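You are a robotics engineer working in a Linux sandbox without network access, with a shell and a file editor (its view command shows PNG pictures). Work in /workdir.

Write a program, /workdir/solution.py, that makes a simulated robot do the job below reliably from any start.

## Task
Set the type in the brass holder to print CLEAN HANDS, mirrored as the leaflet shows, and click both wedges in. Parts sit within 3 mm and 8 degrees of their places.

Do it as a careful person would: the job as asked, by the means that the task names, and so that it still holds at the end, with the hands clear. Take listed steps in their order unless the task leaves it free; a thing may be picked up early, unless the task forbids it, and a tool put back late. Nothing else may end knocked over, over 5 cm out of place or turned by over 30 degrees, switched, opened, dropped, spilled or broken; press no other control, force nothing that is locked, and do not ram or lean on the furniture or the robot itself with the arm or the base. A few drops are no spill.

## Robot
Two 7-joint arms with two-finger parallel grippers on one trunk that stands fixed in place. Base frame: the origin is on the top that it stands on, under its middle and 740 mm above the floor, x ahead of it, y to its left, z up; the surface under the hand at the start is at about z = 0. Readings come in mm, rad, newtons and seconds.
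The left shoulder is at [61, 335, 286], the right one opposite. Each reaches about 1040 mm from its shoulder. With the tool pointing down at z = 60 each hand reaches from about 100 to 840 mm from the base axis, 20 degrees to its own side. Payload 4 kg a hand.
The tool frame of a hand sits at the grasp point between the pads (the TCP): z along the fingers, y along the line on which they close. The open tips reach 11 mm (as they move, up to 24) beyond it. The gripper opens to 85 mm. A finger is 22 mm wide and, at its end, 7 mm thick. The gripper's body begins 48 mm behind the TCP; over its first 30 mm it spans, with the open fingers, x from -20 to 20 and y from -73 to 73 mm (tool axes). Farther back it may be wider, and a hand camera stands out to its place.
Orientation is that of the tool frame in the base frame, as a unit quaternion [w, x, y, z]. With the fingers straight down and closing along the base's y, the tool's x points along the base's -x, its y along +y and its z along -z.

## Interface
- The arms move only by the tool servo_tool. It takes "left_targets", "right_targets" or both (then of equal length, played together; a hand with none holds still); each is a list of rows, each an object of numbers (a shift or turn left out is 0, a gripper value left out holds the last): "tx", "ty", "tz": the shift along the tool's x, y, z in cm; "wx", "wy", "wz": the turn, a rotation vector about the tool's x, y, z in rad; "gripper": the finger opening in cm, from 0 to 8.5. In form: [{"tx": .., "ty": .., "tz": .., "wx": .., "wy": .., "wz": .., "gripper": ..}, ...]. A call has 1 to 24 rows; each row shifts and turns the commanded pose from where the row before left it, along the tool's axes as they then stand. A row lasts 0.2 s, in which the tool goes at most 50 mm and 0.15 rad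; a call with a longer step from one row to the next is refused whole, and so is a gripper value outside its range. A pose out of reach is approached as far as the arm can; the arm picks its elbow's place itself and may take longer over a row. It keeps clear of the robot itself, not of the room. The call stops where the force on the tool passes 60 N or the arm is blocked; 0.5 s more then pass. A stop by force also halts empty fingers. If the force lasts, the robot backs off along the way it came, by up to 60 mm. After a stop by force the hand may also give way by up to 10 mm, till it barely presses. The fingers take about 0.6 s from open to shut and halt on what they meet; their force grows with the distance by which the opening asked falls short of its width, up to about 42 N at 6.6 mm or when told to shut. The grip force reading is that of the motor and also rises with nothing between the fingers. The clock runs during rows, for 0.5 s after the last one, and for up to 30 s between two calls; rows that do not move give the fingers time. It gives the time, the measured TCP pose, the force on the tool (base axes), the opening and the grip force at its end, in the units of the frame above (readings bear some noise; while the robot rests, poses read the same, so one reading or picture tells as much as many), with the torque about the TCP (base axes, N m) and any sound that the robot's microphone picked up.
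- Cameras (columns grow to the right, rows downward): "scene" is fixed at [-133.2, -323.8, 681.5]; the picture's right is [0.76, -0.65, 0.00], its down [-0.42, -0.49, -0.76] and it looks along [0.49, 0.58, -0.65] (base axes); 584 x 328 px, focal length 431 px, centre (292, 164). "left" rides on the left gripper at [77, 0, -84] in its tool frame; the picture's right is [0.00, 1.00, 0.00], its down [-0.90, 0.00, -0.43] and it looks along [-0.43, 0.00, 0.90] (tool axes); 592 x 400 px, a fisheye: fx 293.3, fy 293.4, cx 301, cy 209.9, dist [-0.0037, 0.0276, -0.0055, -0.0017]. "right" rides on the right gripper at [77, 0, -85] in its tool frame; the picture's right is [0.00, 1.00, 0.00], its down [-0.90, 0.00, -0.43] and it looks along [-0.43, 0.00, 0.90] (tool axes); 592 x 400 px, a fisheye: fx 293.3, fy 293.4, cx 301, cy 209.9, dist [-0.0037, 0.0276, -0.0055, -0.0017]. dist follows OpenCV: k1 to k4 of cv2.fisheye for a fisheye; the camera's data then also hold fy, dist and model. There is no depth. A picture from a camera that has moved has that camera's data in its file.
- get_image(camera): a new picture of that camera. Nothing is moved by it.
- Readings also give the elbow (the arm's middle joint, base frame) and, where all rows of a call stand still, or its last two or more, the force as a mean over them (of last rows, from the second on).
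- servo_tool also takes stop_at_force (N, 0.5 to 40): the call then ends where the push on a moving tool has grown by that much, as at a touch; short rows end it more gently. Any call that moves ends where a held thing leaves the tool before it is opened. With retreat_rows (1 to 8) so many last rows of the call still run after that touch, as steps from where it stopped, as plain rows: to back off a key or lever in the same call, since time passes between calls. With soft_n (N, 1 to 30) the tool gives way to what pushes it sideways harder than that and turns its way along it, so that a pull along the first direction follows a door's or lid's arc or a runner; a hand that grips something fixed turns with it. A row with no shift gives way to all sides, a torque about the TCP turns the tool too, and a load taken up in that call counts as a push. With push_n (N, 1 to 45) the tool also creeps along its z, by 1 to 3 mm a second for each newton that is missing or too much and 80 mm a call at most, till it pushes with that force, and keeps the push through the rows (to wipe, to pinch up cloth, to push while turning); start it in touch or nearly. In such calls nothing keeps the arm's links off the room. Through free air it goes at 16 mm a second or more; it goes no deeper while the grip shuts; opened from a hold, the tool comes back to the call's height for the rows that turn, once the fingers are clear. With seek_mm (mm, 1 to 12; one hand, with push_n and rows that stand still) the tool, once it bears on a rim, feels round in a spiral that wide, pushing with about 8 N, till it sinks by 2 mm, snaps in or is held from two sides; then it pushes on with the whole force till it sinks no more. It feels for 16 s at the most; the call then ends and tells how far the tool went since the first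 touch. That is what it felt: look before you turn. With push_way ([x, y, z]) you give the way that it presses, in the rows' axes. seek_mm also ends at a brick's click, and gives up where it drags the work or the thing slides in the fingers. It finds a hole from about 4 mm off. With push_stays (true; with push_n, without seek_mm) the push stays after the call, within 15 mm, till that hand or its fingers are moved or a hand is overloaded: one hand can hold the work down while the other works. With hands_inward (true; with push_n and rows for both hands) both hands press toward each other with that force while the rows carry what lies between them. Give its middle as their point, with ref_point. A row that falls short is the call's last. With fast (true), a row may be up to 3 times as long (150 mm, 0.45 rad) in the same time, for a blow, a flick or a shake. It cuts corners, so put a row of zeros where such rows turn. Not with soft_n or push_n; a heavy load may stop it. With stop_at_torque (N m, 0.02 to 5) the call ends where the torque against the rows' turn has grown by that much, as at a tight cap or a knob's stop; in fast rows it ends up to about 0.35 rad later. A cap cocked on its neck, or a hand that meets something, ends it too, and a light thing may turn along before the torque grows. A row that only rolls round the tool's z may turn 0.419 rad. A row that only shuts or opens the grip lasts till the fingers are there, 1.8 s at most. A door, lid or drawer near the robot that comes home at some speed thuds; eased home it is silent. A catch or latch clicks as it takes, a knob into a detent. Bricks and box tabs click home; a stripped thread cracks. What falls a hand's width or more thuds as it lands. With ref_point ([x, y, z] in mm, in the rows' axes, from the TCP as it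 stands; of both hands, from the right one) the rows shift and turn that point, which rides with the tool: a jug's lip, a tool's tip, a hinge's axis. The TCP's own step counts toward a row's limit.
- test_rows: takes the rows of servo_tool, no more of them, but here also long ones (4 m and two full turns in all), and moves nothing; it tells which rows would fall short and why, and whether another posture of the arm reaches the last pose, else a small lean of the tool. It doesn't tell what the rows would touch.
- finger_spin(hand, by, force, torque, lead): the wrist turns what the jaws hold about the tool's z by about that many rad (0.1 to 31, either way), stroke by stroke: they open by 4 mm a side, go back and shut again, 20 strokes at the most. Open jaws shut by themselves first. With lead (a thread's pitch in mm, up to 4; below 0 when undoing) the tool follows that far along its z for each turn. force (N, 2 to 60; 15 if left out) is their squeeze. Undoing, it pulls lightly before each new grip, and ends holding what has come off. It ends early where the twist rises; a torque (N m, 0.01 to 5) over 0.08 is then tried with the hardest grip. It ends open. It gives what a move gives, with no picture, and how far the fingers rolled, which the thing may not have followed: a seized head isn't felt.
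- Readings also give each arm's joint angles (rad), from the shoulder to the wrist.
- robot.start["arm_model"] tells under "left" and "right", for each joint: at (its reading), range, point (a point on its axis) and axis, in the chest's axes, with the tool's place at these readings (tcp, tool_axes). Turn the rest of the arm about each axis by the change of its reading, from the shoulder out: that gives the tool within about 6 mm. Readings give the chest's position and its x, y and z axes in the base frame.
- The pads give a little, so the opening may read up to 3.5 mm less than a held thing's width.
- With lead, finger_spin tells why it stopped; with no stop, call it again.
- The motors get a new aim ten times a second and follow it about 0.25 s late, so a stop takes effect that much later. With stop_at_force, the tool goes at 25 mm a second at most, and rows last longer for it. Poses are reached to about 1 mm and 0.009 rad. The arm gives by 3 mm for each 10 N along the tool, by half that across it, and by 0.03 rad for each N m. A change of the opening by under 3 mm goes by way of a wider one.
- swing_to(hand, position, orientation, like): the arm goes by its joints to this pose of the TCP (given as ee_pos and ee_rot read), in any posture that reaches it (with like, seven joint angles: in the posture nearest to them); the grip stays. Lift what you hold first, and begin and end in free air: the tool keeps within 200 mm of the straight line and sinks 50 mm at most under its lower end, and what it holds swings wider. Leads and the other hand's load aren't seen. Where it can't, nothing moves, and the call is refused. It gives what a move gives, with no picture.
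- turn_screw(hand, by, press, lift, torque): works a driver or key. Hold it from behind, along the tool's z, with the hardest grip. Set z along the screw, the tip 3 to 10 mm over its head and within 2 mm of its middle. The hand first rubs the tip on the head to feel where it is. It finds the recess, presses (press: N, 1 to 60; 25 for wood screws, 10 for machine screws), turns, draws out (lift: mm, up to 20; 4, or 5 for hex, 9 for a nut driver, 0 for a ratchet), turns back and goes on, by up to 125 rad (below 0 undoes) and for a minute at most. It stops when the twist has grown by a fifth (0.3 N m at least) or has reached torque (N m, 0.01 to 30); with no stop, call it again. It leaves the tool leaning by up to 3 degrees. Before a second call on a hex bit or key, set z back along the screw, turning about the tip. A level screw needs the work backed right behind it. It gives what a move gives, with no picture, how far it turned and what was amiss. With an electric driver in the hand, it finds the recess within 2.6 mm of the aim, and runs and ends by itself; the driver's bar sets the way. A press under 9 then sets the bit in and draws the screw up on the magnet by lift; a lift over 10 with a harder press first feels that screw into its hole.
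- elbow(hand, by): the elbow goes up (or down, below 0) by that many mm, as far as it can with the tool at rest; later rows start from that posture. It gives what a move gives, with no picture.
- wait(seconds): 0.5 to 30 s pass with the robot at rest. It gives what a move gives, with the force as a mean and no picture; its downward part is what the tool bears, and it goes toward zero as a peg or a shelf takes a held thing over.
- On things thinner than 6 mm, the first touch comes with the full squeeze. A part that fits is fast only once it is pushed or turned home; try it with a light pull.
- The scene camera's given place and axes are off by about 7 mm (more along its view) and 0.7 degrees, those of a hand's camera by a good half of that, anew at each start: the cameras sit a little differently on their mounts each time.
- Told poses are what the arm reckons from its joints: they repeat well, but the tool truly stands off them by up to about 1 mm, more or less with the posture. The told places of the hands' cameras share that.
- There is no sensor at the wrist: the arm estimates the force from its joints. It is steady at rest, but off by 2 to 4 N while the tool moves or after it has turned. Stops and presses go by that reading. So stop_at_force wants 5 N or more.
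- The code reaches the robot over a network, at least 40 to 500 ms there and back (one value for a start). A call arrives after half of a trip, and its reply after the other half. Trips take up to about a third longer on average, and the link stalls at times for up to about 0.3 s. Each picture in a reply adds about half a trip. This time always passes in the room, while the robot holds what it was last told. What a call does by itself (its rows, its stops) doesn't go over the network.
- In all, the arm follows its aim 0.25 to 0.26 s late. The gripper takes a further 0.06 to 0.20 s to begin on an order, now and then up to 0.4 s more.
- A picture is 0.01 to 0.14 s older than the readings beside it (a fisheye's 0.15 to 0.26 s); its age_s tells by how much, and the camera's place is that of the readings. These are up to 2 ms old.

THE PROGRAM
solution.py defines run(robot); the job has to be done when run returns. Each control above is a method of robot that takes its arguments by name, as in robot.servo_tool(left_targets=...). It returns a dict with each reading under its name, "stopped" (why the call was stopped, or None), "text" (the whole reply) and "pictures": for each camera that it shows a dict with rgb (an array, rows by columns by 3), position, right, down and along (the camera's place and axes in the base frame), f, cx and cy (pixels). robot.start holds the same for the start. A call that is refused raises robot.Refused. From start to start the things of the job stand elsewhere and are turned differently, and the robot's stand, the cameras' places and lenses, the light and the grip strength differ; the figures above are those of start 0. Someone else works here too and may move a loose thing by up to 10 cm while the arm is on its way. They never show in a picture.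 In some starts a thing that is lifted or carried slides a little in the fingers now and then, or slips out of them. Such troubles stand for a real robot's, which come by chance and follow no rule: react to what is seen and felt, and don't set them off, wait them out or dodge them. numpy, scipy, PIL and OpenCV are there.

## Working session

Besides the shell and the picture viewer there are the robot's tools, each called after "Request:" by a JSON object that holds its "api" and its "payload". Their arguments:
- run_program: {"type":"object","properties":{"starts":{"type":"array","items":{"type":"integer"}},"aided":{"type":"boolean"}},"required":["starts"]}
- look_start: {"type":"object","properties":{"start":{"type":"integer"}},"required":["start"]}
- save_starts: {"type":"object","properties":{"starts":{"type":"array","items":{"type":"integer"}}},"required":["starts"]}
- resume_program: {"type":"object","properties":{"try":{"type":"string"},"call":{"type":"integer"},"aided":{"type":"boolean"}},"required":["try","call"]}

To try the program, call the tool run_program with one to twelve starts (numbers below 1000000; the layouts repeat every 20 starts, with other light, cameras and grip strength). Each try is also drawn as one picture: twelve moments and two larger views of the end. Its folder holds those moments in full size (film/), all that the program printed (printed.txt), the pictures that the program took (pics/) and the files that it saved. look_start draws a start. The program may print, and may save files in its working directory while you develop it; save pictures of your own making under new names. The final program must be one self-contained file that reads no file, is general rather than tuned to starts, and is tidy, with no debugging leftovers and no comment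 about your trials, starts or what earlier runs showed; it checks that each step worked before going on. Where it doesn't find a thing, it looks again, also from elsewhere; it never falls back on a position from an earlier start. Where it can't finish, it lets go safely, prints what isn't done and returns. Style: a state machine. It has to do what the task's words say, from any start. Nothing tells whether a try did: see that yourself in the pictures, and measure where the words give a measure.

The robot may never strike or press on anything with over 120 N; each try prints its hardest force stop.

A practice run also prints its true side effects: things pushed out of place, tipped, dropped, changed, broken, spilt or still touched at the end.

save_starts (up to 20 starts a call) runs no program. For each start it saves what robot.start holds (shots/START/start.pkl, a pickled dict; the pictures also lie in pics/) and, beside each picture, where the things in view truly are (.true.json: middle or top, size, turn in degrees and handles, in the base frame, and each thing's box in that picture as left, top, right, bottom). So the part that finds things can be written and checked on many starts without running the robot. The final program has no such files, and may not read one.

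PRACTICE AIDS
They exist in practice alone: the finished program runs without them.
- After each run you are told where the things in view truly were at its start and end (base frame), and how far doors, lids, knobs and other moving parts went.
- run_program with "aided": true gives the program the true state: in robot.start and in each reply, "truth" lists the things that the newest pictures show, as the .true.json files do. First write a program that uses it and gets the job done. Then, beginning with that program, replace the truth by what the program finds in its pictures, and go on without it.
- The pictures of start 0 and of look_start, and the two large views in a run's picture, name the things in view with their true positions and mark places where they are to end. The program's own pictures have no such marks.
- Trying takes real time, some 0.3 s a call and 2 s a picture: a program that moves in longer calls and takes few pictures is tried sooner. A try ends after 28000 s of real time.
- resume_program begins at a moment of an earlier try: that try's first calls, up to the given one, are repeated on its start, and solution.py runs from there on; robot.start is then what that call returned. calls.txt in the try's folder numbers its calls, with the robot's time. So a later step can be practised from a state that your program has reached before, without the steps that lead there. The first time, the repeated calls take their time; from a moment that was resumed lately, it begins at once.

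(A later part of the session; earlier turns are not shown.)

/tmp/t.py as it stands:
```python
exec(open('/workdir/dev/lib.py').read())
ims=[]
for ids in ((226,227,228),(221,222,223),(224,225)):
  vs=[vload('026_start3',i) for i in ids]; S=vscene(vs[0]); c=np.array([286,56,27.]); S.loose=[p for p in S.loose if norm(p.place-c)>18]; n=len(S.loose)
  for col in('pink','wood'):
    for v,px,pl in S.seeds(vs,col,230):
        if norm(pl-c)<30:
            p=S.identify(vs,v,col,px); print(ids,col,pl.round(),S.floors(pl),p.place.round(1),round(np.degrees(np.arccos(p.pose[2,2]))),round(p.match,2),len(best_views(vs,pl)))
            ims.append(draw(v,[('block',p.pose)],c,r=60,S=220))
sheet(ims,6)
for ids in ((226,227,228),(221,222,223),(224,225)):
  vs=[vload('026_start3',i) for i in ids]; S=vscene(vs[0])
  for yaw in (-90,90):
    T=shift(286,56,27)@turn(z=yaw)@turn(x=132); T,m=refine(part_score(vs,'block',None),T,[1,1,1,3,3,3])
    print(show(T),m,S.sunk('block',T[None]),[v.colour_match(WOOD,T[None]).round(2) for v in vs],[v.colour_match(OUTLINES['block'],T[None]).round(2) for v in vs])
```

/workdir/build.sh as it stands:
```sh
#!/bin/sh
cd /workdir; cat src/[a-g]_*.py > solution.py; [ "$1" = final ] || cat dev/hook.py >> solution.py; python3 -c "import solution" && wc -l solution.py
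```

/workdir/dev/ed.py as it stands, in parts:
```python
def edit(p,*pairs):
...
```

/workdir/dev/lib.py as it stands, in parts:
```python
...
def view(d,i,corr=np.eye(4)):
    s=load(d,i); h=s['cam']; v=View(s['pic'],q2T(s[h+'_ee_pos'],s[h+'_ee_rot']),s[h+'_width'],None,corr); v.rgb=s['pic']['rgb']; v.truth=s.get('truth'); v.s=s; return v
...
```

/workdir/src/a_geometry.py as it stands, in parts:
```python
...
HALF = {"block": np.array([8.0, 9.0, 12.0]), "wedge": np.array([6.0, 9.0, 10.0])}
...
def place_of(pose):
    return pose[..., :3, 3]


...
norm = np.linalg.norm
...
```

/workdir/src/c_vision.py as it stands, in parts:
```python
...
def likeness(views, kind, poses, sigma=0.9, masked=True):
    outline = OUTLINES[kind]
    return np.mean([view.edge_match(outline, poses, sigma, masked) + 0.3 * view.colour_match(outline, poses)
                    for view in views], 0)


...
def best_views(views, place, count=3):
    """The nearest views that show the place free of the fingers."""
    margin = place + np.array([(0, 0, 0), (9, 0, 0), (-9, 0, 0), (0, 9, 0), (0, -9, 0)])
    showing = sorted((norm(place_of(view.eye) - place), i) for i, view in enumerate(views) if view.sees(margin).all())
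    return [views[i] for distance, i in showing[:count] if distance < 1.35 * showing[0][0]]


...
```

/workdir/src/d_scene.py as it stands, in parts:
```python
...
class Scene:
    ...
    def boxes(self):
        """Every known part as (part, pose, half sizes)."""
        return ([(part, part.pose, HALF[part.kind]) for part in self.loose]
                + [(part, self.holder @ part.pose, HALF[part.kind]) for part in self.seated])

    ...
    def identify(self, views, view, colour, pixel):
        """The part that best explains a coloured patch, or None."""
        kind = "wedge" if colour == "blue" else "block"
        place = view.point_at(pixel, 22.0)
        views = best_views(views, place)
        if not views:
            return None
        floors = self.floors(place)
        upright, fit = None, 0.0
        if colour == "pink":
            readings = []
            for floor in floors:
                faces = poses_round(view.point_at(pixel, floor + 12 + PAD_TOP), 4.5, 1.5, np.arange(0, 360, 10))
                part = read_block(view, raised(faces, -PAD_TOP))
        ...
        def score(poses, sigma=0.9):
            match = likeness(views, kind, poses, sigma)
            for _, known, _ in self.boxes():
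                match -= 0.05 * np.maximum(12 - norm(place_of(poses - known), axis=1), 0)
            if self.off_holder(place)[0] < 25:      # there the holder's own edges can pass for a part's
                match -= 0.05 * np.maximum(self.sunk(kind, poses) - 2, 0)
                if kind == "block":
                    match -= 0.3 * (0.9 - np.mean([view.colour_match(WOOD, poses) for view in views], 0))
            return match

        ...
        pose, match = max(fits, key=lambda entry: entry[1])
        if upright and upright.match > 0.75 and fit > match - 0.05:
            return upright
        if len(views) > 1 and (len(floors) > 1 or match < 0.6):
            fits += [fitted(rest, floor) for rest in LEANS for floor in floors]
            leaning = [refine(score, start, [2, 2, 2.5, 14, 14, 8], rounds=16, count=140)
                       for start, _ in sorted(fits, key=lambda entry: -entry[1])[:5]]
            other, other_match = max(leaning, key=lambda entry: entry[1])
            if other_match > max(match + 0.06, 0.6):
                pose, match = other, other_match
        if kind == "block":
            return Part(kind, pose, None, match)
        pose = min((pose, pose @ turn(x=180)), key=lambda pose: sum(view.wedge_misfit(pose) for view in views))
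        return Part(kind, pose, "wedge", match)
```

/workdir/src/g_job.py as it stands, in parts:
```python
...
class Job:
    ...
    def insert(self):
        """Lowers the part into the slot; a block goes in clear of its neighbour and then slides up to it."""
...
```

View /tmp/a.png

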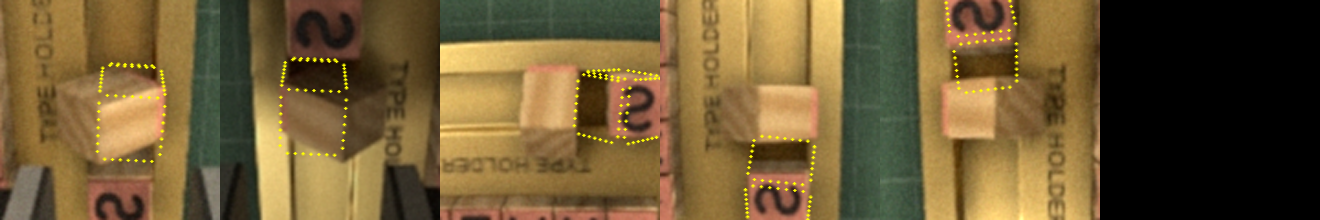

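```bash
cd /workdir; python3 - <<'E'
import sys; sys.path.insert(0,'dev'); from ed import edit
edit('src/d_scene.py',
('''            for _, known, _ in self.boxes():
                match -= 0.05 * np.maximum(12 - norm(place_of(poses - known), axis=1), 0)
''','''            for _, known, half in self.boxes():
                match -= 0.06 * np.maximum(half[0] + HALF[kind][0] - 1 - norm(place_of(poses - known), axis=1), 0)
'''),
('max(match + 0.06, 0.6)','max(match + 0.06, 0.52)'))
E
python3 /tmp/t.py | head -5;  (timeout 500 python3 dev/t31.py 026_start3 2>/dev/null | grep -v '\[\] 0.0' | head -24 > /tmp/o1) & timeout 500 python3 dev/t31.py 026_start2 026_start5 019_start16 019_start17 019_start19 > /tmp/o2; wait; cat /tmp/o1 /tmp/o2 | sed 's/np.float64//g'
```

```text
(226, 227, 228) pink [272.  58.  22.] [6.0, 12.0, 22.0] [285.6  56.6  26.9] 131 0.56 3
(226, 227, 228) pink [274.  55.  22.] [6.0, 12.0, 22.0] [285.6  56.6  26.9] 131 0.56 3
(221, 222, 223) pink [274.  57.  22.] [6.0, 12.0, 22.0] [283.4  75.9  36.8] 37 0.68 3
(221, 222, 223) pink [272.  58.  22.] [6.0, 12.0, 22.0] [283.4  75.9  36.9] 37 0.68 3
(224, 225) pink [273.  56.  22.] [6.0, 12.0, 22.0] [284.9  74.3  35.9] 48 0.69 2
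026_start3 choose [49, 50, 51] L [325.0, 12.0, 24.0] 90 [((5.1), 90, 0.62)] 6.4
026_start3 examine [59, 60, 61] L [325.0, 12.0, 24.0] 90 [((1.0), 94, 0.73)] 6.2
026_start3 choose [62, 63, 64] L [325.0, 12.0, 24.0] 90 [((4.4), 90, 0.68)] 6.5
026_start3 choose [70, 71, 72] L [325.0, 11.0, 24.0] 90 [((1.6), 93, 0.75)] 6.1
026_start3 choose [78, 79, 80] L [325.0, 11.0, 24.0] 90 [((3.2), 90, 0.64)] 6.1
026_start3 choose [86, 87, 88] L [325.0, 12.0, 24.0] 90 [((4.8), 90, 0.65)] 6.3
026_start3 examine [96, 97, 98] L [325.0, 12.0, 24.0] 90 [((0.9), 91, 0.74)] 6.1
026_start3 examine [123, 124, 125] L [325.0, 12.0, 24.0] 90 [((1.5), 93, 0.63)] 6.3
026_start3 choose [126, 127, 128] L [325.0, 12.0, 24.0] 90 [((3.4), 90, 0.61)] 6.0
026_start3 choose [149, 150, 151] C [323.0, -6.0, 27.0] 52 [((2.4), 55, 0.8)] 5.7
026_start3 inspect [152, 153] C [323.0, -6.0, 27.0] 52 [((1.0), 56, 0.79)] 4.3
026_start3 examine [154, 155, 156] C [323.0, -6.0, 27.0] 52 [((1.7), 55, 0.78)] 6.5
026_start3 choose [201, 202, 203] S [283.0, 69.0, 27.0] 48 [((2.4), 53, 0.77)] 8.4
026_start3 inspect [204, 205] S [283.0, 69.0, 27.0] 48 [((2.6), 52, 0.76)] 4.7
026_start3 examine [206, 207, 208] S [283.0, 69.0, 27.0] 48 [((1.7), 48, 0.74)] 6.8
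026_start3 choose [221, 222, 223] D [286.0, 56.0, 27.0] 132 [((2.1), 131, 0.65)] 19.1
026_start3 inspect [224, 225] D [286.0, 56.0, 27.0] 132 [((20.4), 48, 0.69)] 7.0
026_start3 inspect [224, 225] wedge [325.0, -14.0, 22.0] 180 [] 7.2
026_start3 examine [226, 227, 228] D [286.0, 56.0, 27.0] 132 [((0.7), 131, 0.56)] 9.5
026_start3 examine [231, 232, 233] D [286.0, 56.0, 27.0] 132 [((0.5), 132, 0.62)] 6.8
026_start3 examine [250, 251, 252] D [286.0, 56.0, 27.0] 132 [((0.9), 131, 0.58)] 10.1
026_start3 examine [255, 256, 257] D [286.0, 56.0, 27.0] 132 [((0.8), 131, 0.59)] 6.6
026_start3 examine [262, 263, 264] D [286.0, 56.0, 27.0] 132 [((0.8), 131, 0.56)] 6.9
026_start3 examine [267, 268, 269] D [286.0, 56.0, 27.0] 132 [((0.4), 131, 0.58)] 9.4
026_start2 choose [36, 37, 38] C [380.0, 69.0, 18.0] 180 [((0.9), 180, 0.62)] 0.7
026_start2 inspect [39, 40] C [380.0, 69.0, 18.0] 180 [((1.2), 180, 0.62)] 2.8
026_start2 examine [41, 42, 43] C [380.0, 69.0, 18.0] 180 [((0.7), 180, 0.61)] 0.6
026_start2 choose [79, 80, 81] S [285.0, 113.0, 24.0] 90 [((2.9), 91, 0.75)] 6.1
026_start2 inspect [82, 83] S [285.0, 113.0, 24.0] 90 [((2.3), 88, 0.76)] 4.8
026_start2 examine [84, 85, 86] S [285.0, 113.0, 24.0] 90 [((1.8), 93, 0.68)] 6.4
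026_start2 choose [99, 100, 101] D [280.0, 87.0, 28.0] 63 [((2.0), 64, 0.81)] 8.9
026_start2 inspect [102, 103] D [280.0, 87.0, 28.0] 63 [((2.3), 65, 0.78)] 4.7
026_start2 examine [104, 105, 106] D [280.0, 87.0, 28.0] 63 [((1.8), 70, 0.77)] 6.0
026_start2 choose [122, 123, 124] A [286.0, 40.0, 27.0] 51 [((2.5), 53, 0.79)] 5.9
026_start2 inspect [125, 126] A [286.0, 40.0, 27.0] 51 [((3.4), 52, 0.8)] 4.6
026_start2 examine [127, 128, 129] A [286.0, 40.0, 27.0] 51 [((1.0), 52, 0.79)] 5.9
026_start5 choose [67, 68, 69] S [284.0, 155.0, 20.0] 90 [((1.8), 90, 0.72)] 5.5
026_start5 inspect [70, 71] S [284.0, 155.0, 20.0] 90 [((1.3), 90, 0.8)] 4.7
026_start5 examine [72, 73, 74] S [284.0, 155.0, 20.0] 90 [((0.5), 90, 0.64)] 6.5
026_start5 choose [87, 88, 89] D [296.0, 164.0, 31.0] 90 [((1.2), 90, 0.7)] 8.7
026_start5 inspect [90, 91] D [296.0, 164.0, 31.0] 90 [((1.7), 90, 0.77)] 6.9
026_start5 examine [92, 93, 94] D [296.0, 164.0, 31.0] 90 [((1.4), 90, 0.77)] 9.2
026_start5 choose [171, 172, 173] heart [269.0, 97.0, 31.0] 90 [((1.3), 90, 0.77)] 7.1
026_start5 inspect [174, 175] heart [269.0, 97.0, 31.0] 90 [((1.1), 89, 0.81)] 2.9
026_start5 examine [176, 177, 178] heart [269.0, 97.0, 31.0] 90 [((1.0), 90, 0.76)] 6.5
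019_start16 recover [80, 81, 82] N [327.0, 47.0, 28.0] 61 [((1.3), 63, 0.78)] 6.6
019_start16 examine [83, 84, 85] N [327.0, 47.0, 28.0] 61 [((1.0), 63, 0.76)] 9.4
019_start16 examine [86, 87, 88] N [327.0, 47.0, 28.0] 61 [((1.0), 64, 0.78)] 6.9
019_start17 recover [24, 25, 26] N [323.0, 45.0, 24.0] 90 [((1.8), 88, 0.76)] 7.3
019_start17 examine [27, 28, 29] N [323.0, 45.0, 24.0] 90 [((0.9), 91, 0.73)] 6.6
019_start17 examine [30, 31, 32] N [323.0, 45.0, 24.0] 90 [((1.2), 94, 0.72)] 7.1
019_start17 examine [33, 34, 35] N [323.0, 45.0, 24.0] 90 [((0.8), 92, 0.69)] 6.8
019_start17 examine [36, 37, 38] N [323.0, 45.0, 24.0] 90 [((1.3), 94, 0.72)] 6.7
019_start17 examine [39, 40, 41] N [323.0, 45.0, 24.0] 90 [((0.9), 91, 0.7)] 6.0
019_start17 recover [45, 46, 47] N [324.0, 44.0, 24.0] 90 [((1.7), 88, 0.76)] 7.0
019_start17 examine [48, 49, 50] N [324.0, 44.0, 24.0] 90 [((7.2), 90, 0.59)] 1.3
019_start17 examine [51, 52, 53] N [324.0, 44.0, 24.0] 90 [((3.4), 90, 0.66)] 1.2
019_start17 recover [56, 57, 58] N [324.0, 43.0, 24.0] 90 [((2.2), 90, 0.79)] 14.1
019_start17 examine [59, 60, 61] N [324.0, 43.0, 24.0] 90 [((1.5), 92, 0.74)] 4.8
019_start17 examine [62, 63, 64] N [324.0, 43.0, 24.0] 90 [((9.9), 90, 0.47)] 0.8
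019_start17 examine [65, 66, 67] N [324.0, 43.0, 24.0] 90 [((10.3), 90, 0.6)] 0.5
019_start17 recover [69, 70, 71] N [281.0, 19.0, 28.0] 66 [((3.8), 66, 0.72)] 7.9
019_start17 recover [69, 70, 71] N [324.0, 43.0, 24.0] 90 [((10.5), 90, 0.65)] 0.9
019_start17 examine [72, 73, 74] N [281.0, 19.0, 28.0] 66 [((4.2), 90, 0.58)] 1.5
019_start17 examine [72, 73, 74] N [324.0, 43.0, 24.0] 90 [((1.9), 92, 0.74)] 3.4
019_start17 recover [75, 76, 77] N [281.0, 19.0, 28.0] 63 [((1.5), 64, 0.84)] 7.9
019_start17 recover [75, 76, 77] N [323.0, 44.0, 24.0] 90 [((9.1), 90, 0.65)] 1.0
019_start17 examine [78, 79, 80] N [281.0, 19.0, 28.0] 63 [((1.4), 64, 0.79)] 9.0
019_start17 examine [78, 79, 80] N [323.0, 44.0, 24.0] 90 [((1.7), 92, 0.76)] 4.0
019_start17 recover [81, 82, 83] N [280.0, 19.0, 28.0] 61 [((1.5), 62, 0.82)] 9.5
019_start17 recover [81, 82, 83] N [323.0, 45.0, 21.0] 90 [((6.2), 90, 0.8)] 1.0
019_start17 examine [84, 85, 86] N [280.0, 19.0, 28.0] 61 [((1.4), 62, 0.79)] 9.4
019_start17 examine [84, 85, 86] N [323.0, 45.0, 21.0] 90 [((1.7), 88, 0.72)] 3.8
019_start17 examine [87, 88, 89] N [280.0, 19.0, 28.0] 60 [((1.6), 57, 0.78)] 4.6
019_start17 recover [91, 92, 93] N [280.0, 19.0, 28.0] 60 [((1.8), 62, 0.73)] 15.9
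019_start17 recover [91, 92, 93] N [309.0, 50.0, 31.0] 90 [((1.4), 90, 0.83)] 6.9
019_start17 examine [94, 95, 96] N [280.0, 19.0, 28.0] 60 [((4.5), 90, 0.57)] 3.5
019_start17 examine [94, 95, 96] N [309.0, 50.0, 31.0] 90 [((1.6), 90, 0.73)] 9.5
019_start17 examine [97, 98, 99] N [280.0, 19.0, 28.0] 60 [((1.4), 58, 0.79)] 4.9
019_start17 examine [101, 102] N [280.0, 19.0, 28.0] 60 [] 0.0
019_start17 examine [103, 104] N [280.0, 19.0, 28.0] 60 [] 0.0
019_start17 examine [105, 106] N [280.0, 19.0, 28.0] 60 [] 0.0
019_start17 examine [107, 108] N [280.0, 19.0, 28.0] 60 [] 0.0
019_start17 examine [109, 110] N [280.0, 19.0, 28.0] 60 [] 0.0
019_start17 examine [111, 112] N [280.0, 19.0, 28.0] 60 [] 0.0
019_start17 examine [113, 114] N [280.0, 19.0, 28.0] 60 [] 0.0
019_start17 examine [115, 116] N [280.0, 19.0, 28.0] 60 [] 0.0
019_start17 examine [117, 118] N [280.0, 19.0, 28.0] 60 [] 0.0
019_start17 examine [119, 120] N [280.0, 19.0, 28.0] 60 [] 0.0
019_start17 examine [121, 122] N [280.0, 19.0, 28.0] 60 [] 0.0
019_start17 examine [123, 124] N [280.0, 19.0, 28.0] 60 [] 0.0
019_start17 examine [125, 126] N [280.0, 19.0, 28.0] 60 [] 0.0
019_start17 examine [127, 128] N [280.0, 19.0, 28.0] 60 [] 0.0
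019_start17 examine [129, 130] N [280.0, 19.0, 28.0] 60 [] 0.0
019_start19 recover [102, 103, 104] N [283.0, 41.0, 28.0] 46 [((2.6), 51, 0.81)] 8.4
019_start19 examine [105, 106, 107] N [283.0, 41.0, 28.0] 46 [((2.8), 50, 0.79)] 6.2
```

```bash
cd /workdir; python3 - <<'E'
import sys; sys.path.insert(0,'dev'); from ed import edit
edit('src/d_scene.py',
('''            match = likeness(views, kind, poses, sigma)
            for _, known, half''','''            off_patch = norm(np.cross(place_of(poses) - place, ray), axis=1) / norm(ray)
            match = likeness(views, kind, poses, sigma) - 0.06 * np.maximum(off_patch - 15, 0)
            for _, known, half'''),
('''        views = best_views(views, place)
        if not views:''','''        ray = place - place_of(view.eye)
        views = best_views(views, place)
        if not views:'''))
E
python3 /tmp/t.py | head -5; sed -n '/def identify/,$p' src/d_scene.py; cat dev/t30.py dev/sum.sh dev/ok.py
```

```text
(226, 227, 228) pink [272.  58.  22.] [6.0, 12.0, 22.0] [285.6  56.6  26.9] 131 0.56 3
(226, 227, 228) pink [274.  55.  22.] [6.0, 12.0, 22.0] [285.6  56.6  26.9] 131 0.56 3
(221, 222, 223) pink [274.  57.  22.] [6.0, 12.0, 22.0] [285.7  56.3  24.9] 131 0.65 3
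(221, 222, 223) pink [272.  58.  22.] [6.0, 12.0, 22.0] [285.7  56.3  24.9] 131 0.65 3
(224, 225) pink [273.  56.  22.] [6.0, 12.0, 22.0] [285.5  56.6  26.6] 131 0.6 2
    def identify(self, views, view, colour, pixel):
        """The part that best explains a coloured patch, or None."""
        kind = "wedge" if colour == "blue" else "block"
        place = view.point_at(pixel, 22.0)
        ray = place - place_of(view.eye)
        views = best_views(views, place)
        if not views:
            return None
        floors = self.floors(place)
        upright, fit = None, 0.0
        if colour == "pink":
            readings = []
            for floor in floors:
                faces = poses_round(view.point_at(pixel, floor + 12 + PAD_TOP), 4.5, 1.5, np.arange(0, 360, 10))
                part = read_block(view, raised(faces, -PAD_TOP))
                part.pose, _ = refine(part_score(views, kind, part.name), part.pose, 0.5 * LEVEL, rounds=6, count=56)
                readings.append((part, likeness(views, kind, part.pose[None])[0]))
            upright, fit = max(readings, key=lambda reading: reading[0].match + reading[1])
            if upright.match > 0.85 and fit > 0.68 and len(views) > 1:
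                return upright

        def score(poses, sigma=0.9):
            off_patch = norm(np.cross(place_of(poses) - place, ray), axis=1) / norm(ray)
            match = likeness(views, kind, poses, sigma) - 0.06 * np.maximum(off_patch - 15, 0)
            for _, known, half in self.boxes():
                match -= 0.06 * np.maximum(half[0] + HALF[kind][0] - 1 - norm(place_of(poses - known), axis=1), 0)
            if self.off_holder(place)[0] < 25:      # there the holder's own edges can pass for a part's
                match -= 0.05 * np.maximum(self.sunk(kind, poses) - 2, 0)
                if kind == "block":
                    match -= 0.3 * (0.9 - np.mean([view.colour_match(WOOD, poses) for view in views], 0))
            return match

        def fitted(rest, floor):
            height = resting_height(kind, rest)
            anchor = np.array([0, 0, PAD_TOP - 1 if colour == "pink" else 0.0])
            anchor_height = floor + height + rest[2, :3] @ anchor
            middle = view.point_at(pixel, anchor_height + (height / 2 if abs(rest[2, 2]) < 0.5 else 0))
            poses = poses_round(np.append(middle[:2], anchor_height), 8, 2, np.arange(0, 360, 12))
            poses = poses @ rest @ shift(*-anchor)
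            return refine(score, poses[score(poses, 2.0).argmax()], 1.2 * LEVEL, rounds=8, count=70)

        fits = [fitted(rest, floor) for rest in RESTS[kind == "block":4] for floor in floors]
        pose, match = max(fits, key=lambda entry: entry[1])
        if upright and upright.match > 0.75 and fit > match - 0.05:
            return upright
        if len(views) > 1 and (len(floors) > 1 or match < 0.6):
            fits += [fitted(rest, floor) for rest in LEANS for floor in floors]
            leaning = [refine(score, start, [2, 2, 2.5, 14, 14, 8], rounds=16, count=140)
                       for start, _ in sorted(fits, key=lambda entry: -entry[1])[:5]]
            other, other_match = max(leaning, key=lambda entry: entry[1])
            if other_match > max(match + 0.06, 0.52):
                pose, match = other, other_match
        if kind == "block":
            return Part(kind, pose, None, match)
        pose = min((pose, pose @ turn(x=180)), key=lambda pose: sum(view.wedge_misfit(pose) for view in views))
        return Part(kind, pose, "wedge", match)
exec(open('/workdir/dev/lib.py').read())
import os
if sys.argv[1]=='old':
    exec(open('/tmp/c_old.py').read()); exec(open('/tmp/d_old.py').read())
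tot=dict(groups=0,new=0,false=0,missed=0,t=0)
for d in sys.argv[2:]:
    groups=[];cur=[]
    for l in open(f'/workdir/runs/{d}/log.txt'):
        if l.startswith('STATE'): 
            if cur: groups.append((st,cur))
            cur=[]; st=l.split()[1]
        elif l.strip().startswith('pic'): cur.append(int(l.split()[1]))
    for st,ids in groups:
        if st not in('survey','approach','examine','recover','inspect','choose'): continue
        if st=='survey':
            last=vload(d,groups[1][1][0]); corr={}
            for g in groups[1:]:
                s=pickle.load(open(f'/workdir/runs/{d}/v_{g[1][0]:03d}.pkl','rb')); corr.setdefault(s['cam'],s['corr'])
            vs=[vload(d,i) for i in ids[:12]]
            if len(corr)<2: continue
            for v in vs: v.correct(corr[v.s['cam']])
            S=vscene(last); S.loose=[]; far=400
        else:
            vs=[vload(d,i) for i in ids[:3]]; S=vscene(vs[0]); far=210
            if st=='examine':
                c=np.mean([place_of(v.tool) for v in vs],0); S.loose.remove(min(S.loose,key=lambda p:norm(p.place[:2]-c[:2])))
            S.forget_missing(vs,190)
        if not vs[0].truth: continue
        truth={(t['name'],*t['centre']):t for v in vs for t in v.truth if 'holder' not in t['name'] and 'mat' not in t['name']}.values()
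        n=len(S.loose); t0=time.process_time(); S.scan(vs,far); tot['t']+=time.process_time()-t0; tot['groups']+=1
        for p in S.loose[n:]:
            t=min(truth,key=lambda t:norm(p.place-t['centre'])); e=norm(p.place-t['centre']); tot['new']+=1
            if e>6: tot['false']+=1; print(d,st,ids[:3],'FALSE',p.name,show(p.pose),round(p.match,2),name(t),t['centre'],t['tilt'])
        for t in truth:
            c=np.array(t['centre']); b=best_views(vs,c)
            if b and norm(place_of(b[0].eye)-c)<far-30 and min(norm(place_of(P)-c) for _,P,_ in S.boxes())>8: tot['missed']+=1; print(d,st,ids[:3],'MISSED',name(t),t['centre'],t['tilt'])
print(tot)
#!/bin/sh
for r in "$@"; do echo "== $r"; grep -E "Setback|!!|ELBOW|TEST|shows False|STATE (examine|nudge|search|recover|relocate|put_aside|set_down|finish)|Not done|type is set|Error|Traceback|loose" /workdir/runs/$r/log.txt | grep -v "heard: snap$" | cut -c1-${W:-220}; grep -c "heard: snap" /workdir/runs/$r/log.txt; done
import sys,re
txt=sys.stdin.read()
```

```bash
cd /workdir; rm -f dev/monkey.txt; ls runs/026_start2 | grep -vE "^(v_|job_)"; ./build.sh; (timeout 400 python3 dev/t30.py new 018_start11 019_start19 > /tmp/o1 2>&1 &  timeout 400 python3 dev/t30.py new 026_start5 018_start12 > /tmp/o2 2>&1; wait); cat /tmp/o1 /tmp/o2
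```

```text
calls.txt
film
film.png
log.txt
pics
printed.txt
solution.py
1870 solution.py
{'groups': 64, 'new': 53, 'false': 0, 'missed': 0, 't': 42.082494235999995}
026_start5 approach [35, 36, 37] MISSED C [379.0, 496.0, 18.0] 0
026_start5 choose [107, 108, 109] FALSE wedge [ 320.8    86.77   16.    127.98 -126.57   -0.  ] 0.81 wedge [324.0, 86.0, 22.0] 0
026_start5 inspect [110, 111] MISSED N [324.0, 165.0, 24.0] 0
026_start5 inspect [110, 111] MISSED A [324.0, 149.0, 24.0] 0
026_start5 inspect [110, 111] MISSED E [324.0, 133.0, 24.0] 0
026_start5 inspect [110, 111] MISSED L [324.0, 117.0, 24.0] 0
026_start5 inspect [110, 111] MISSED C [324.0, 101.0, 24.0] 0
026_start5 inspect [110, 111] MISSED heart [324.0, 181.0, 24.0] 0
018_start12 survey [0, 1, 2] FALSE heart [137.79 -39.42  12.     0.     0.    39.25] 0.97 heart [140.0, -38.0, 18.0] 0
{'groups': 90, 'new': 61, 'false': 2, 'missed': 7, 't': 75.69566556}
```

Request:
{"api": "run_program", "payload": {"starts": [20,21,22,23,24,25]}}

```text
start 20: the program ran to its end; ended at 899 s after 777 calls; force stops 0; side effects: none; picture: runs/027_start20/film.png
truly, at the start (base frame, mm): heart type block middle [499.0, -5.0, 18.0], turned -143.0 degrees; letter n type block middle [232.0, 100.0, 18.0], turned 33.0 degrees; letter a type block middle [392.0, 265.0, 18.0], turned -63.0 degrees; letter e type block middle [411.0, 376.0, 18.0], turned -57.0 degrees; letter l type block middle [368.0, 157.0, 18.0], turned -53.0 degrees; letter c type block middle [228.0, 399.0, 18.0], turned -32.0 degrees; letter s type block middle [234.0, 189.0, 18.0], turned -53.0 degrees; letter d type block middle [170.0, 182.0, 12.0], turned -170.0 degrees; letter n type block middle [419.0, -85.0, 18.0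], turned 162.0 degrees; letter a type block middle [416.0, 57.0, 18.0], turned -128.0 degrees; letter h type block middle [173.0, 50.0, 12.0], turned -86.0 degrees; heart type block middle [170.0, 6.0, 9.0], turned 101.0 degrees; locking wedge middle [459.0, 197.0, 16.0], turned -132.0 degrees; locking wedge middle [255.0, -83.0, 16.0], turned 134.0 degrees; letter y type block middle [398.0, 4.0, 18.0], turned -87.0 degrees; letter t type block middle [341.0, 264.0, 18.0], turned -90.0 degrees
truly, at the end (base frame, mm): heart type block middle [324.0, 181.0, 24.0], turned -90.0 degrees; letter n type block middle [324.0, 165.0, 24.0], turned 90.0 degrees; letter a type block middle [324.0, 149.0, 24.0], turned -90.0 degrees; letter e type block middle [324.0, 133.0, 24.0], turned -90.0 degrees; letter l type block middle [324.0, 117.0, 24.0], turned -90.0 degrees; letter c type block middle [324.0, 101.0, 24.0], turned -90.0 degrees; letter s type block middle [284.0, 181.0, 24.0], turned -90.0 degrees; letter d type block middle [284.0, 165.0, 24.0], turned -90.0 degrees; letter n type block middle [284.0, 149.0, 24.0], turned -90.0 degrees; letter a type block middle [284.0, 133.0, 24.0], turned -90.0 degrees; letter h type block middle [284.0, 117.0, 24.0], turned -90.0 degrees; heart type block middle [284.0, 101.0, 24.0], turned -90.0 degrees; locking wedge middle [284.0, 86.0, 22.0], turned -90.0 degrees; locking wedge middle [324.0, 86.0, 22.0], turned 90.0 degrees; letter t type block middle [341.0, 264.0, 18.0], turned -90.0 degrees; green work mat middle [359.0, 134.0, 3.0], turned -90.0 degrees
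Setback: the part slipped out
Setback: the part slipped out
Setback: the part slipped out
Setback: the part slipped out
The type is set and both wedges have clicked in.

start 21: the program ran to its end; ended at 728 s after 620 calls; force stops 0; side effects: none; picture: runs/027_start21/film.png
truly, at the start (base frame, mm): heart type block middle [473.0, 35.0, 18.0], turned 10.0 degrees; letter n type block middle [225.0, -3.0, 18.0], turned -171.0 degrees; letter a type block middle [437.0, 218.0, 18.0], turned 74.0 degrees; letter e type block middle [258.0, 159.0, 18.0], turned -70.0 degrees; letter l type block middle [414.0, 265.0, 18.0], turned 170.0 degrees; letter c type block middle [211.0, 250.0, 18.0], turned 27.0 degrees; letter s type block middle [365.0, 42.0, 18.0], turned 178.0 degrees; letter d type block middle [498.0, 88.0, 18.0], turned -57.0 degrees; letter n type block middle [294.0, 166.0, 18.0], turned 151.0 degrees; letter a type block middle [423.0, -63.0, 18.0], turned -48.0 degrees; letter h type block middle [431.0, -205.0, 18.0], turned 130.0 degrees; heart type block middle [251.0, 234.0, 18.0], turned 175.0 degrees; locking wedge middle [477.0, 134.0, 16.0], turned 58.0 degrees; locking wedge middle [217.0, 182.0, 16.0], turned 84.0 degrees; letter y type block middle [398.0, -96.0, 18.0], turned -87.0 degrees; letter t type block middle [341.0, 164.0, 18.0], turned -90.0 degrees
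truly, at the end (base frame, mm): heart type block middle [284.0, 1.0, 24.0], turned -90.0 degrees; letter n type block middle [284.0, 49.0, 24.0], turned -90.0 degrees; letter a type block middle [324.0, 49.0, 24.0], turned -90.0 degrees; letter e type block middle [324.0, 33.0, 24.0], turned -90.0 degrees; letter l type block middle [324.0, 17.0, 24.0], turned -90.0 degrees; letter c type block middle [324.0, 1.0, 24.0], turned -90.0 degrees; letter s type block middle [284.0, 81.0, 24.0], turned -90.0 degrees; letter d type block middle [284.0, 65.0, 24.0], turned -90.0 degrees; letter n type block middle [324.0, 65.0, 24.0], turned 90.0 degrees; letter a type block middle [284.0, 33.0, 24.0], turned -90.0 degrees; letter h type block middle [284.0, 17.0, 24.0], turned 90.0 degrees; heart type block middle [324.0, 81.0, 24.0], turned -90.0 degrees; locking wedge middle [324.0, -14.0, 22.0], turned 90.0 degrees; locking wedge middle [284.0, -14.0, 22.0], turned 90.0 degrees; letter t type block middle [341.0, 164.0, 18.0], turned -90.0 degrees; letter y type block middle [398.0, -96.0, 18.0], turned -87.0 degrees
Setback: the part slipped out
The type is set and both wedges have clicked in.

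start 22: the program ran to its end; ended at 572 s after 461 calls; force stops 0; side effects: none; picture: runs/027_start22/film.png
truly, at the start (base frame, mm): heart type block middle [462.0, -27.0, 18.0], turned -133.0 degrees; letter n type block middle [446.0, -78.0, 18.0], turned 157.0 degrees; letter a type block middle [425.0, 111.0, 18.0], turned 89.0 degrees; letter e type block middle [404.0, 356.0, 18.0], turned 53.0 degrees; letter l type block middle [396.0, 49.0, 18.0], turned -50.0 degrees; letter c type block middle [471.0, 315.0, 18.0], turned 51.0 degrees; letter s type block middle [457.0, -158.0, 18.0], turned -12.0 degrees; letter d type block middle [417.0, 10.0, 18.0], turned -23.0 degrees; letter n type block middle [437.0, 188.0, 18.0], turned -175.0 degrees; letter a type block middle [239.0, -182.0, 18.0], turned 69.0 degrees; letter h type block middle [208.0, 159.0, 18.0], turned -69.0 degrees; heart type block middle [206.0, 30.0, 18.0], turned 168.0 degrees; locking wedge middle [201.0, 124.0, 16.0], turned -131.0 degrees; locking wedge middle [357.0, -57.0, 16.0], turned -146.0 degrees; letter y type block middle [398.0, -46.0, 18.0], turned -87.0 degrees; letter t type block middle [341.0, 214.0, 18.0], turned -90.0 degrees
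truly, at the end (base frame, mm): heart type block middle [284.0, 51.0, 24.0], turned -90.0 degrees; letter n type block middle [284.0, 99.0, 24.0], turned -90.0 degrees; letter a type block middle [324.0, 99.0, 24.0], turned -90.0 degrees; letter e type block middle [324.0, 83.0, 24.0], turned -90.0 degrees; letter l type block middle [324.0, 67.0, 24.0], turned -90.0 degrees; letter c type block middle [324.0, 51.0, 24.0], turned -90.0 degrees; letter s type block middle [284.0, 131.0, 24.0], turned 90.0 degrees; letter d type block middle [284.0, 115.0, 24.0], turned -90.0 degrees; letter n type block middle [324.0, 115.0, 24.0], turned 90.0 degrees; letter a type block middle [284.0, 83.0, 24.0], turned -90.0 degrees; letter h type block middle [284.0, 67.0, 24.0], turned -90.0 degrees; heart type block middle [324.0, 131.0, 24.0], turned -90.0 degrees; locking wedge middle [284.0, 36.0, 22.0], turned -90.0 degrees; locking wedge middle [324.0, 36.0, 22.0], turned -90.0 degrees; letter t type block middle [341.0, 214.0, 18.0], turned -90.0 degrees; green work mat middle [359.0, 84.0, 3.0], turned -90.0 degrees
The type is set and both wedges have clicked in.

start 23: the program ran to its end; ended at 759 s after 606 calls; force stops 0; side effects: none; picture: runs/027_start23/film.png
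truly, at the start (base frame, mm): heart type block middle [234.0, -226.0, 18.0], turned 136.0 degrees; letter n type block middle [438.0, -222.0, 18.0], turned 18.0 degrees; letter a type block middle [456.0, 172.0, 18.0], turned 64.0 degrees; letter e type block middle [199.0, 134.0, 18.0], turned -150.0 degrees; letter l type block middle [492.0, 160.0, 18.0], turned 117.0 degrees; letter c type block middle [209.0, -4.0, 18.0], turned -76.0 degrees; letter s type block middle [369.0, -226.0, 18.0], turned 90.0 degrees; letter d type block middle [427.0, -19.0, 18.0], turned -85.0 degrees; letter n type block middle [472.0, 93.0, 18.0], turned 26.0 degrees; letter a type block middle [351.0, -94.0, 18.0], turned -99.0 degrees; letter h type block middle [235.0, 121.0, 18.0], turned -3.0 degrees; heart type block middle [416.0, 128.0, 18.0], turned -37.0 degrees; locking wedge middle [474.0, 258.0, 16.0], turned 29.0 degrees; locking wedge middle [261.0, 273.0, 16.0], turned 83.0 degrees; letter t type block middle [341.0, 164.0, 18.0], turned -90.0 degrees; stamp leaflet middle [639.0, 34.0, 133.0], turned -90.0 degrees
truly, at the end (base frame, mm): heart type block middle [284.0, 1.0, 24.0], turned -90.0 degrees; letter n type block middle [284.0, 49.0, 24.0], turned 90.0 degrees; letter a type block middle [324.0, 49.0, 24.0], turned -90.0 degrees; letter e type block middle [324.0, 33.0, 24.0], turned -90.0 degrees; letter l type block middle [324.0, 17.0, 24.0], turned -90.0 degrees; letter c type block middle [324.0, 1.0, 24.0], turned -90.0 degrees; letter s type block middle [284.0, 81.0, 24.0], turned 90.0 degrees; letter d type block middle [284.0, 65.0, 24.0], turned -90.0 degrees; letter n type block middle [324.0, 65.0, 24.0], turned 90.0 degrees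; letter a type block middle [284.0, 33.0, 24.0], turned -90.0 degrees; letter h type block middle [284.0, 17.0, 24.0], turned -90.0 degrees; heart type block middle [324.0, 81.0, 24.0], turned -90.0 degrees; locking wedge middle [284.0, -14.0, 22.0], turned -90.0 degrees; locking wedge middle [324.0, -14.0, 22.0], turned 92.0 degrees; letter t type block middle [341.0, 164.0, 18.0], turned -90.0 degrees; letter y type block middle [398.0, -96.0, 18.0], turned -87.0 degrees
Setback: the part slipped out
Setback: stopped in row 4 (left hand): the force on the tool changed by as much as was asked; the commanded pose now lies on the row's line, as far along as the tool got
Setback: stopped in row 4 (left hand): the force on the tool changed by as much as was asked; the commanded pose now lies on the row's line, as far along as the tool got
The type is set and both wedges have clicked in.

start 24: the program ran to its end; ended at 943 s after 667 calls; force stops 0; side effects: none; picture: runs/027_start24/film.png
truly, at the start (base frame, mm): heart type block middle [163.0, -151.0, 18.0], turned 21.0 degrees; letter n type block middle [338.0, 276.0, 18.0], turned -66.0 degrees; letter a type block middle [246.0, 291.0, 18.0], turned 53.0 degrees; letter e type block middle [153.0, 18.0, 18.0], turned 20.0 degrees; letter l type block middle [269.0, -49.0, 18.0], turned -71.0 degrees; letter c type block middle [252.0, 203.0, 18.0], turned 180.0 degrees; letter s type block middle [213.0, 197.0, 18.0], turned 140.0 degrees; letter d type block middle [192.0, 275.0, 18.0], turned -53.0 degrees; letter n type block middle [443.0, 166.0, 18.0], turned 180.0 degrees; letter a type block middle [177.0, 69.0, 18.0], turned -79.0 degrees; letter h type block middle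 [422.0, 105.0, 18.0], turned -128.0 degrees; heart type block middle [117.0, 111.0, 8.0], turned 68.0 degrees; locking wedge middle [325.0, 409.0, 16.0], turned -14.0 degrees; locking wedge middle [326.0, 29.0, 16.0], turned -61.0 degrees; letter y type block middle [348.0, -46.0, 18.0], turned -87.0 degrees; green work mat middle [309.0, 84.0, 3.0], turned -90.0 degrees
truly, at the end (base frame, mm): heart type block middle [274.0, 131.0, 24.0], turned -90.0 degrees; letter n type block middle [234.0, 99.0, 24.0], turned -90.0 degrees; letter a type block middle [234.0, 83.0, 24.0], turned -90.0 degrees; letter e type block middle [274.0, 83.0, 24.0], turned -90.0 degrees; letter l type block middle [274.0, 67.0, 24.0], turned -90.0 degrees; letter c type block middle [274.0, 51.0, 24.0], turned -90.0 degrees; letter s type block middle [234.0, 131.0, 24.0], turned 90.0 degrees; letter d type block middle [234.0, 115.0, 24.0], turned -90.0 degrees; letter n type block middle [274.0, 115.0, 24.0], turned -90.0 degrees; letter a type block middle [274.0, 99.0, 24.0], turned -90.0 degrees; letter h type block middle [234.0, 67.0, 24.0], turned -90.0 degrees; heart type block middle [234.0, 51.0, 24.0], turned -90.0 degrees; locking wedge middle [234.0, 36.0, 22.0], turned -90.0 degrees; locking wedge middle [274.0, 36.0, 22.0], turned -90.0 degrees; letter t type block middle [291.0, 214.0, 18.0], turned -90.0 degrees; green work mat middle [309.0, 84.0, 3.0], turned -90.0 degrees
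The type is set and both wedges have clicked in.

start 25: the program ran to its end; ended at 602 s after 458 calls; force stops 0; side effects: none; picture: runs/027_start25/film.png
truly, at the start (base frame, mm): heart type block middle [387.0, -78.0, 18.0], turned 137.0 degrees; letter n type block middle [384.0, 103.0, 18.0], turned -149.0 degrees; letter a type block middle [459.0, 46.0, 18.0], turned -61.0 degrees; letter e type block middle [450.0, 221.0, 18.0], turned -85.0 degrees; letter l type block middle [412.0, 41.0, 18.0], turned 60.0 degrees; letter c type block middle [421.0, 432.0, 18.0], turned 120.0 degrees; letter s type block middle [263.0, -20.0, 18.0], turned 137.0 degrees; letter d type block middle [479.0, 141.0, 18.0], turned -175.0 degrees; letter n type block middle [486.0, -10.0, 18.0], turned -14.0 degrees; letter a type block middle [300.0, -196.0, 18.0], turned -101.0 degrees; letter h type block middle [373.0, 175.0, 18.0], turned 65.0 degrees; heart type block middle [197.0, 102.0, 18.0], turned -157.0 degrees; locking wedge middle [377.0, -168.0, 16.0], turned -166.0 degrees; locking wedge middle [222.0, -108.0, 16.0], turned 53.0 degrees; stamp leaflet middle [647.0, 110.0, 133.0], turned -89.0 degrees; letter y type block middle [398.0, 4.0, 18.0], turned -87.0 degrees
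truly, at the end (base frame, mm): heart type block middle [284.0, 101.0, 24.0], turned -90.0 degrees; letter n type block middle [324.0, 165.0, 24.0], turned -90.0 degrees; letter a type block middle [324.0, 149.0, 24.0], turned -90.0 degrees; letter e type block middle [324.0, 133.0, 24.0], turned -90.0 degrees; letter l type block middle [324.0, 117.0, 24.0], turned -90.0 degrees; letter c type block middle [324.0, 101.0, 24.0], turned -90.0 degrees; letter s type block middle [284.0, 181.0, 24.0], turned 90.0 degrees; letter d type block middle [284.0, 165.0, 24.0], turned -90.0 degrees; letter n type block middle [284.0, 149.0, 24.0], turned 90.0 degrees; letter a type block middle [284.0, 133.0, 24.0], turned -90.0 degrees; letter h type block middle [284.0, 117.0, 24.0], turned 90.0 degrees; heart type block middle [324.0, 181.0, 24.0], turned -90.0 degrees; locking wedge middle [284.0, 86.0, 22.0], turned -90.0 degrees; locking wedge middle [324.0, 86.0, 22.0], turned 90.0 degrees; letter t type block middle [341.0, 264.0, 18.0], turned -90.0 degrees; green work mat middle [359.0, 134.0, 3.0], turned -90.0 degrees
The type is set and both wedges have clicked in.
```

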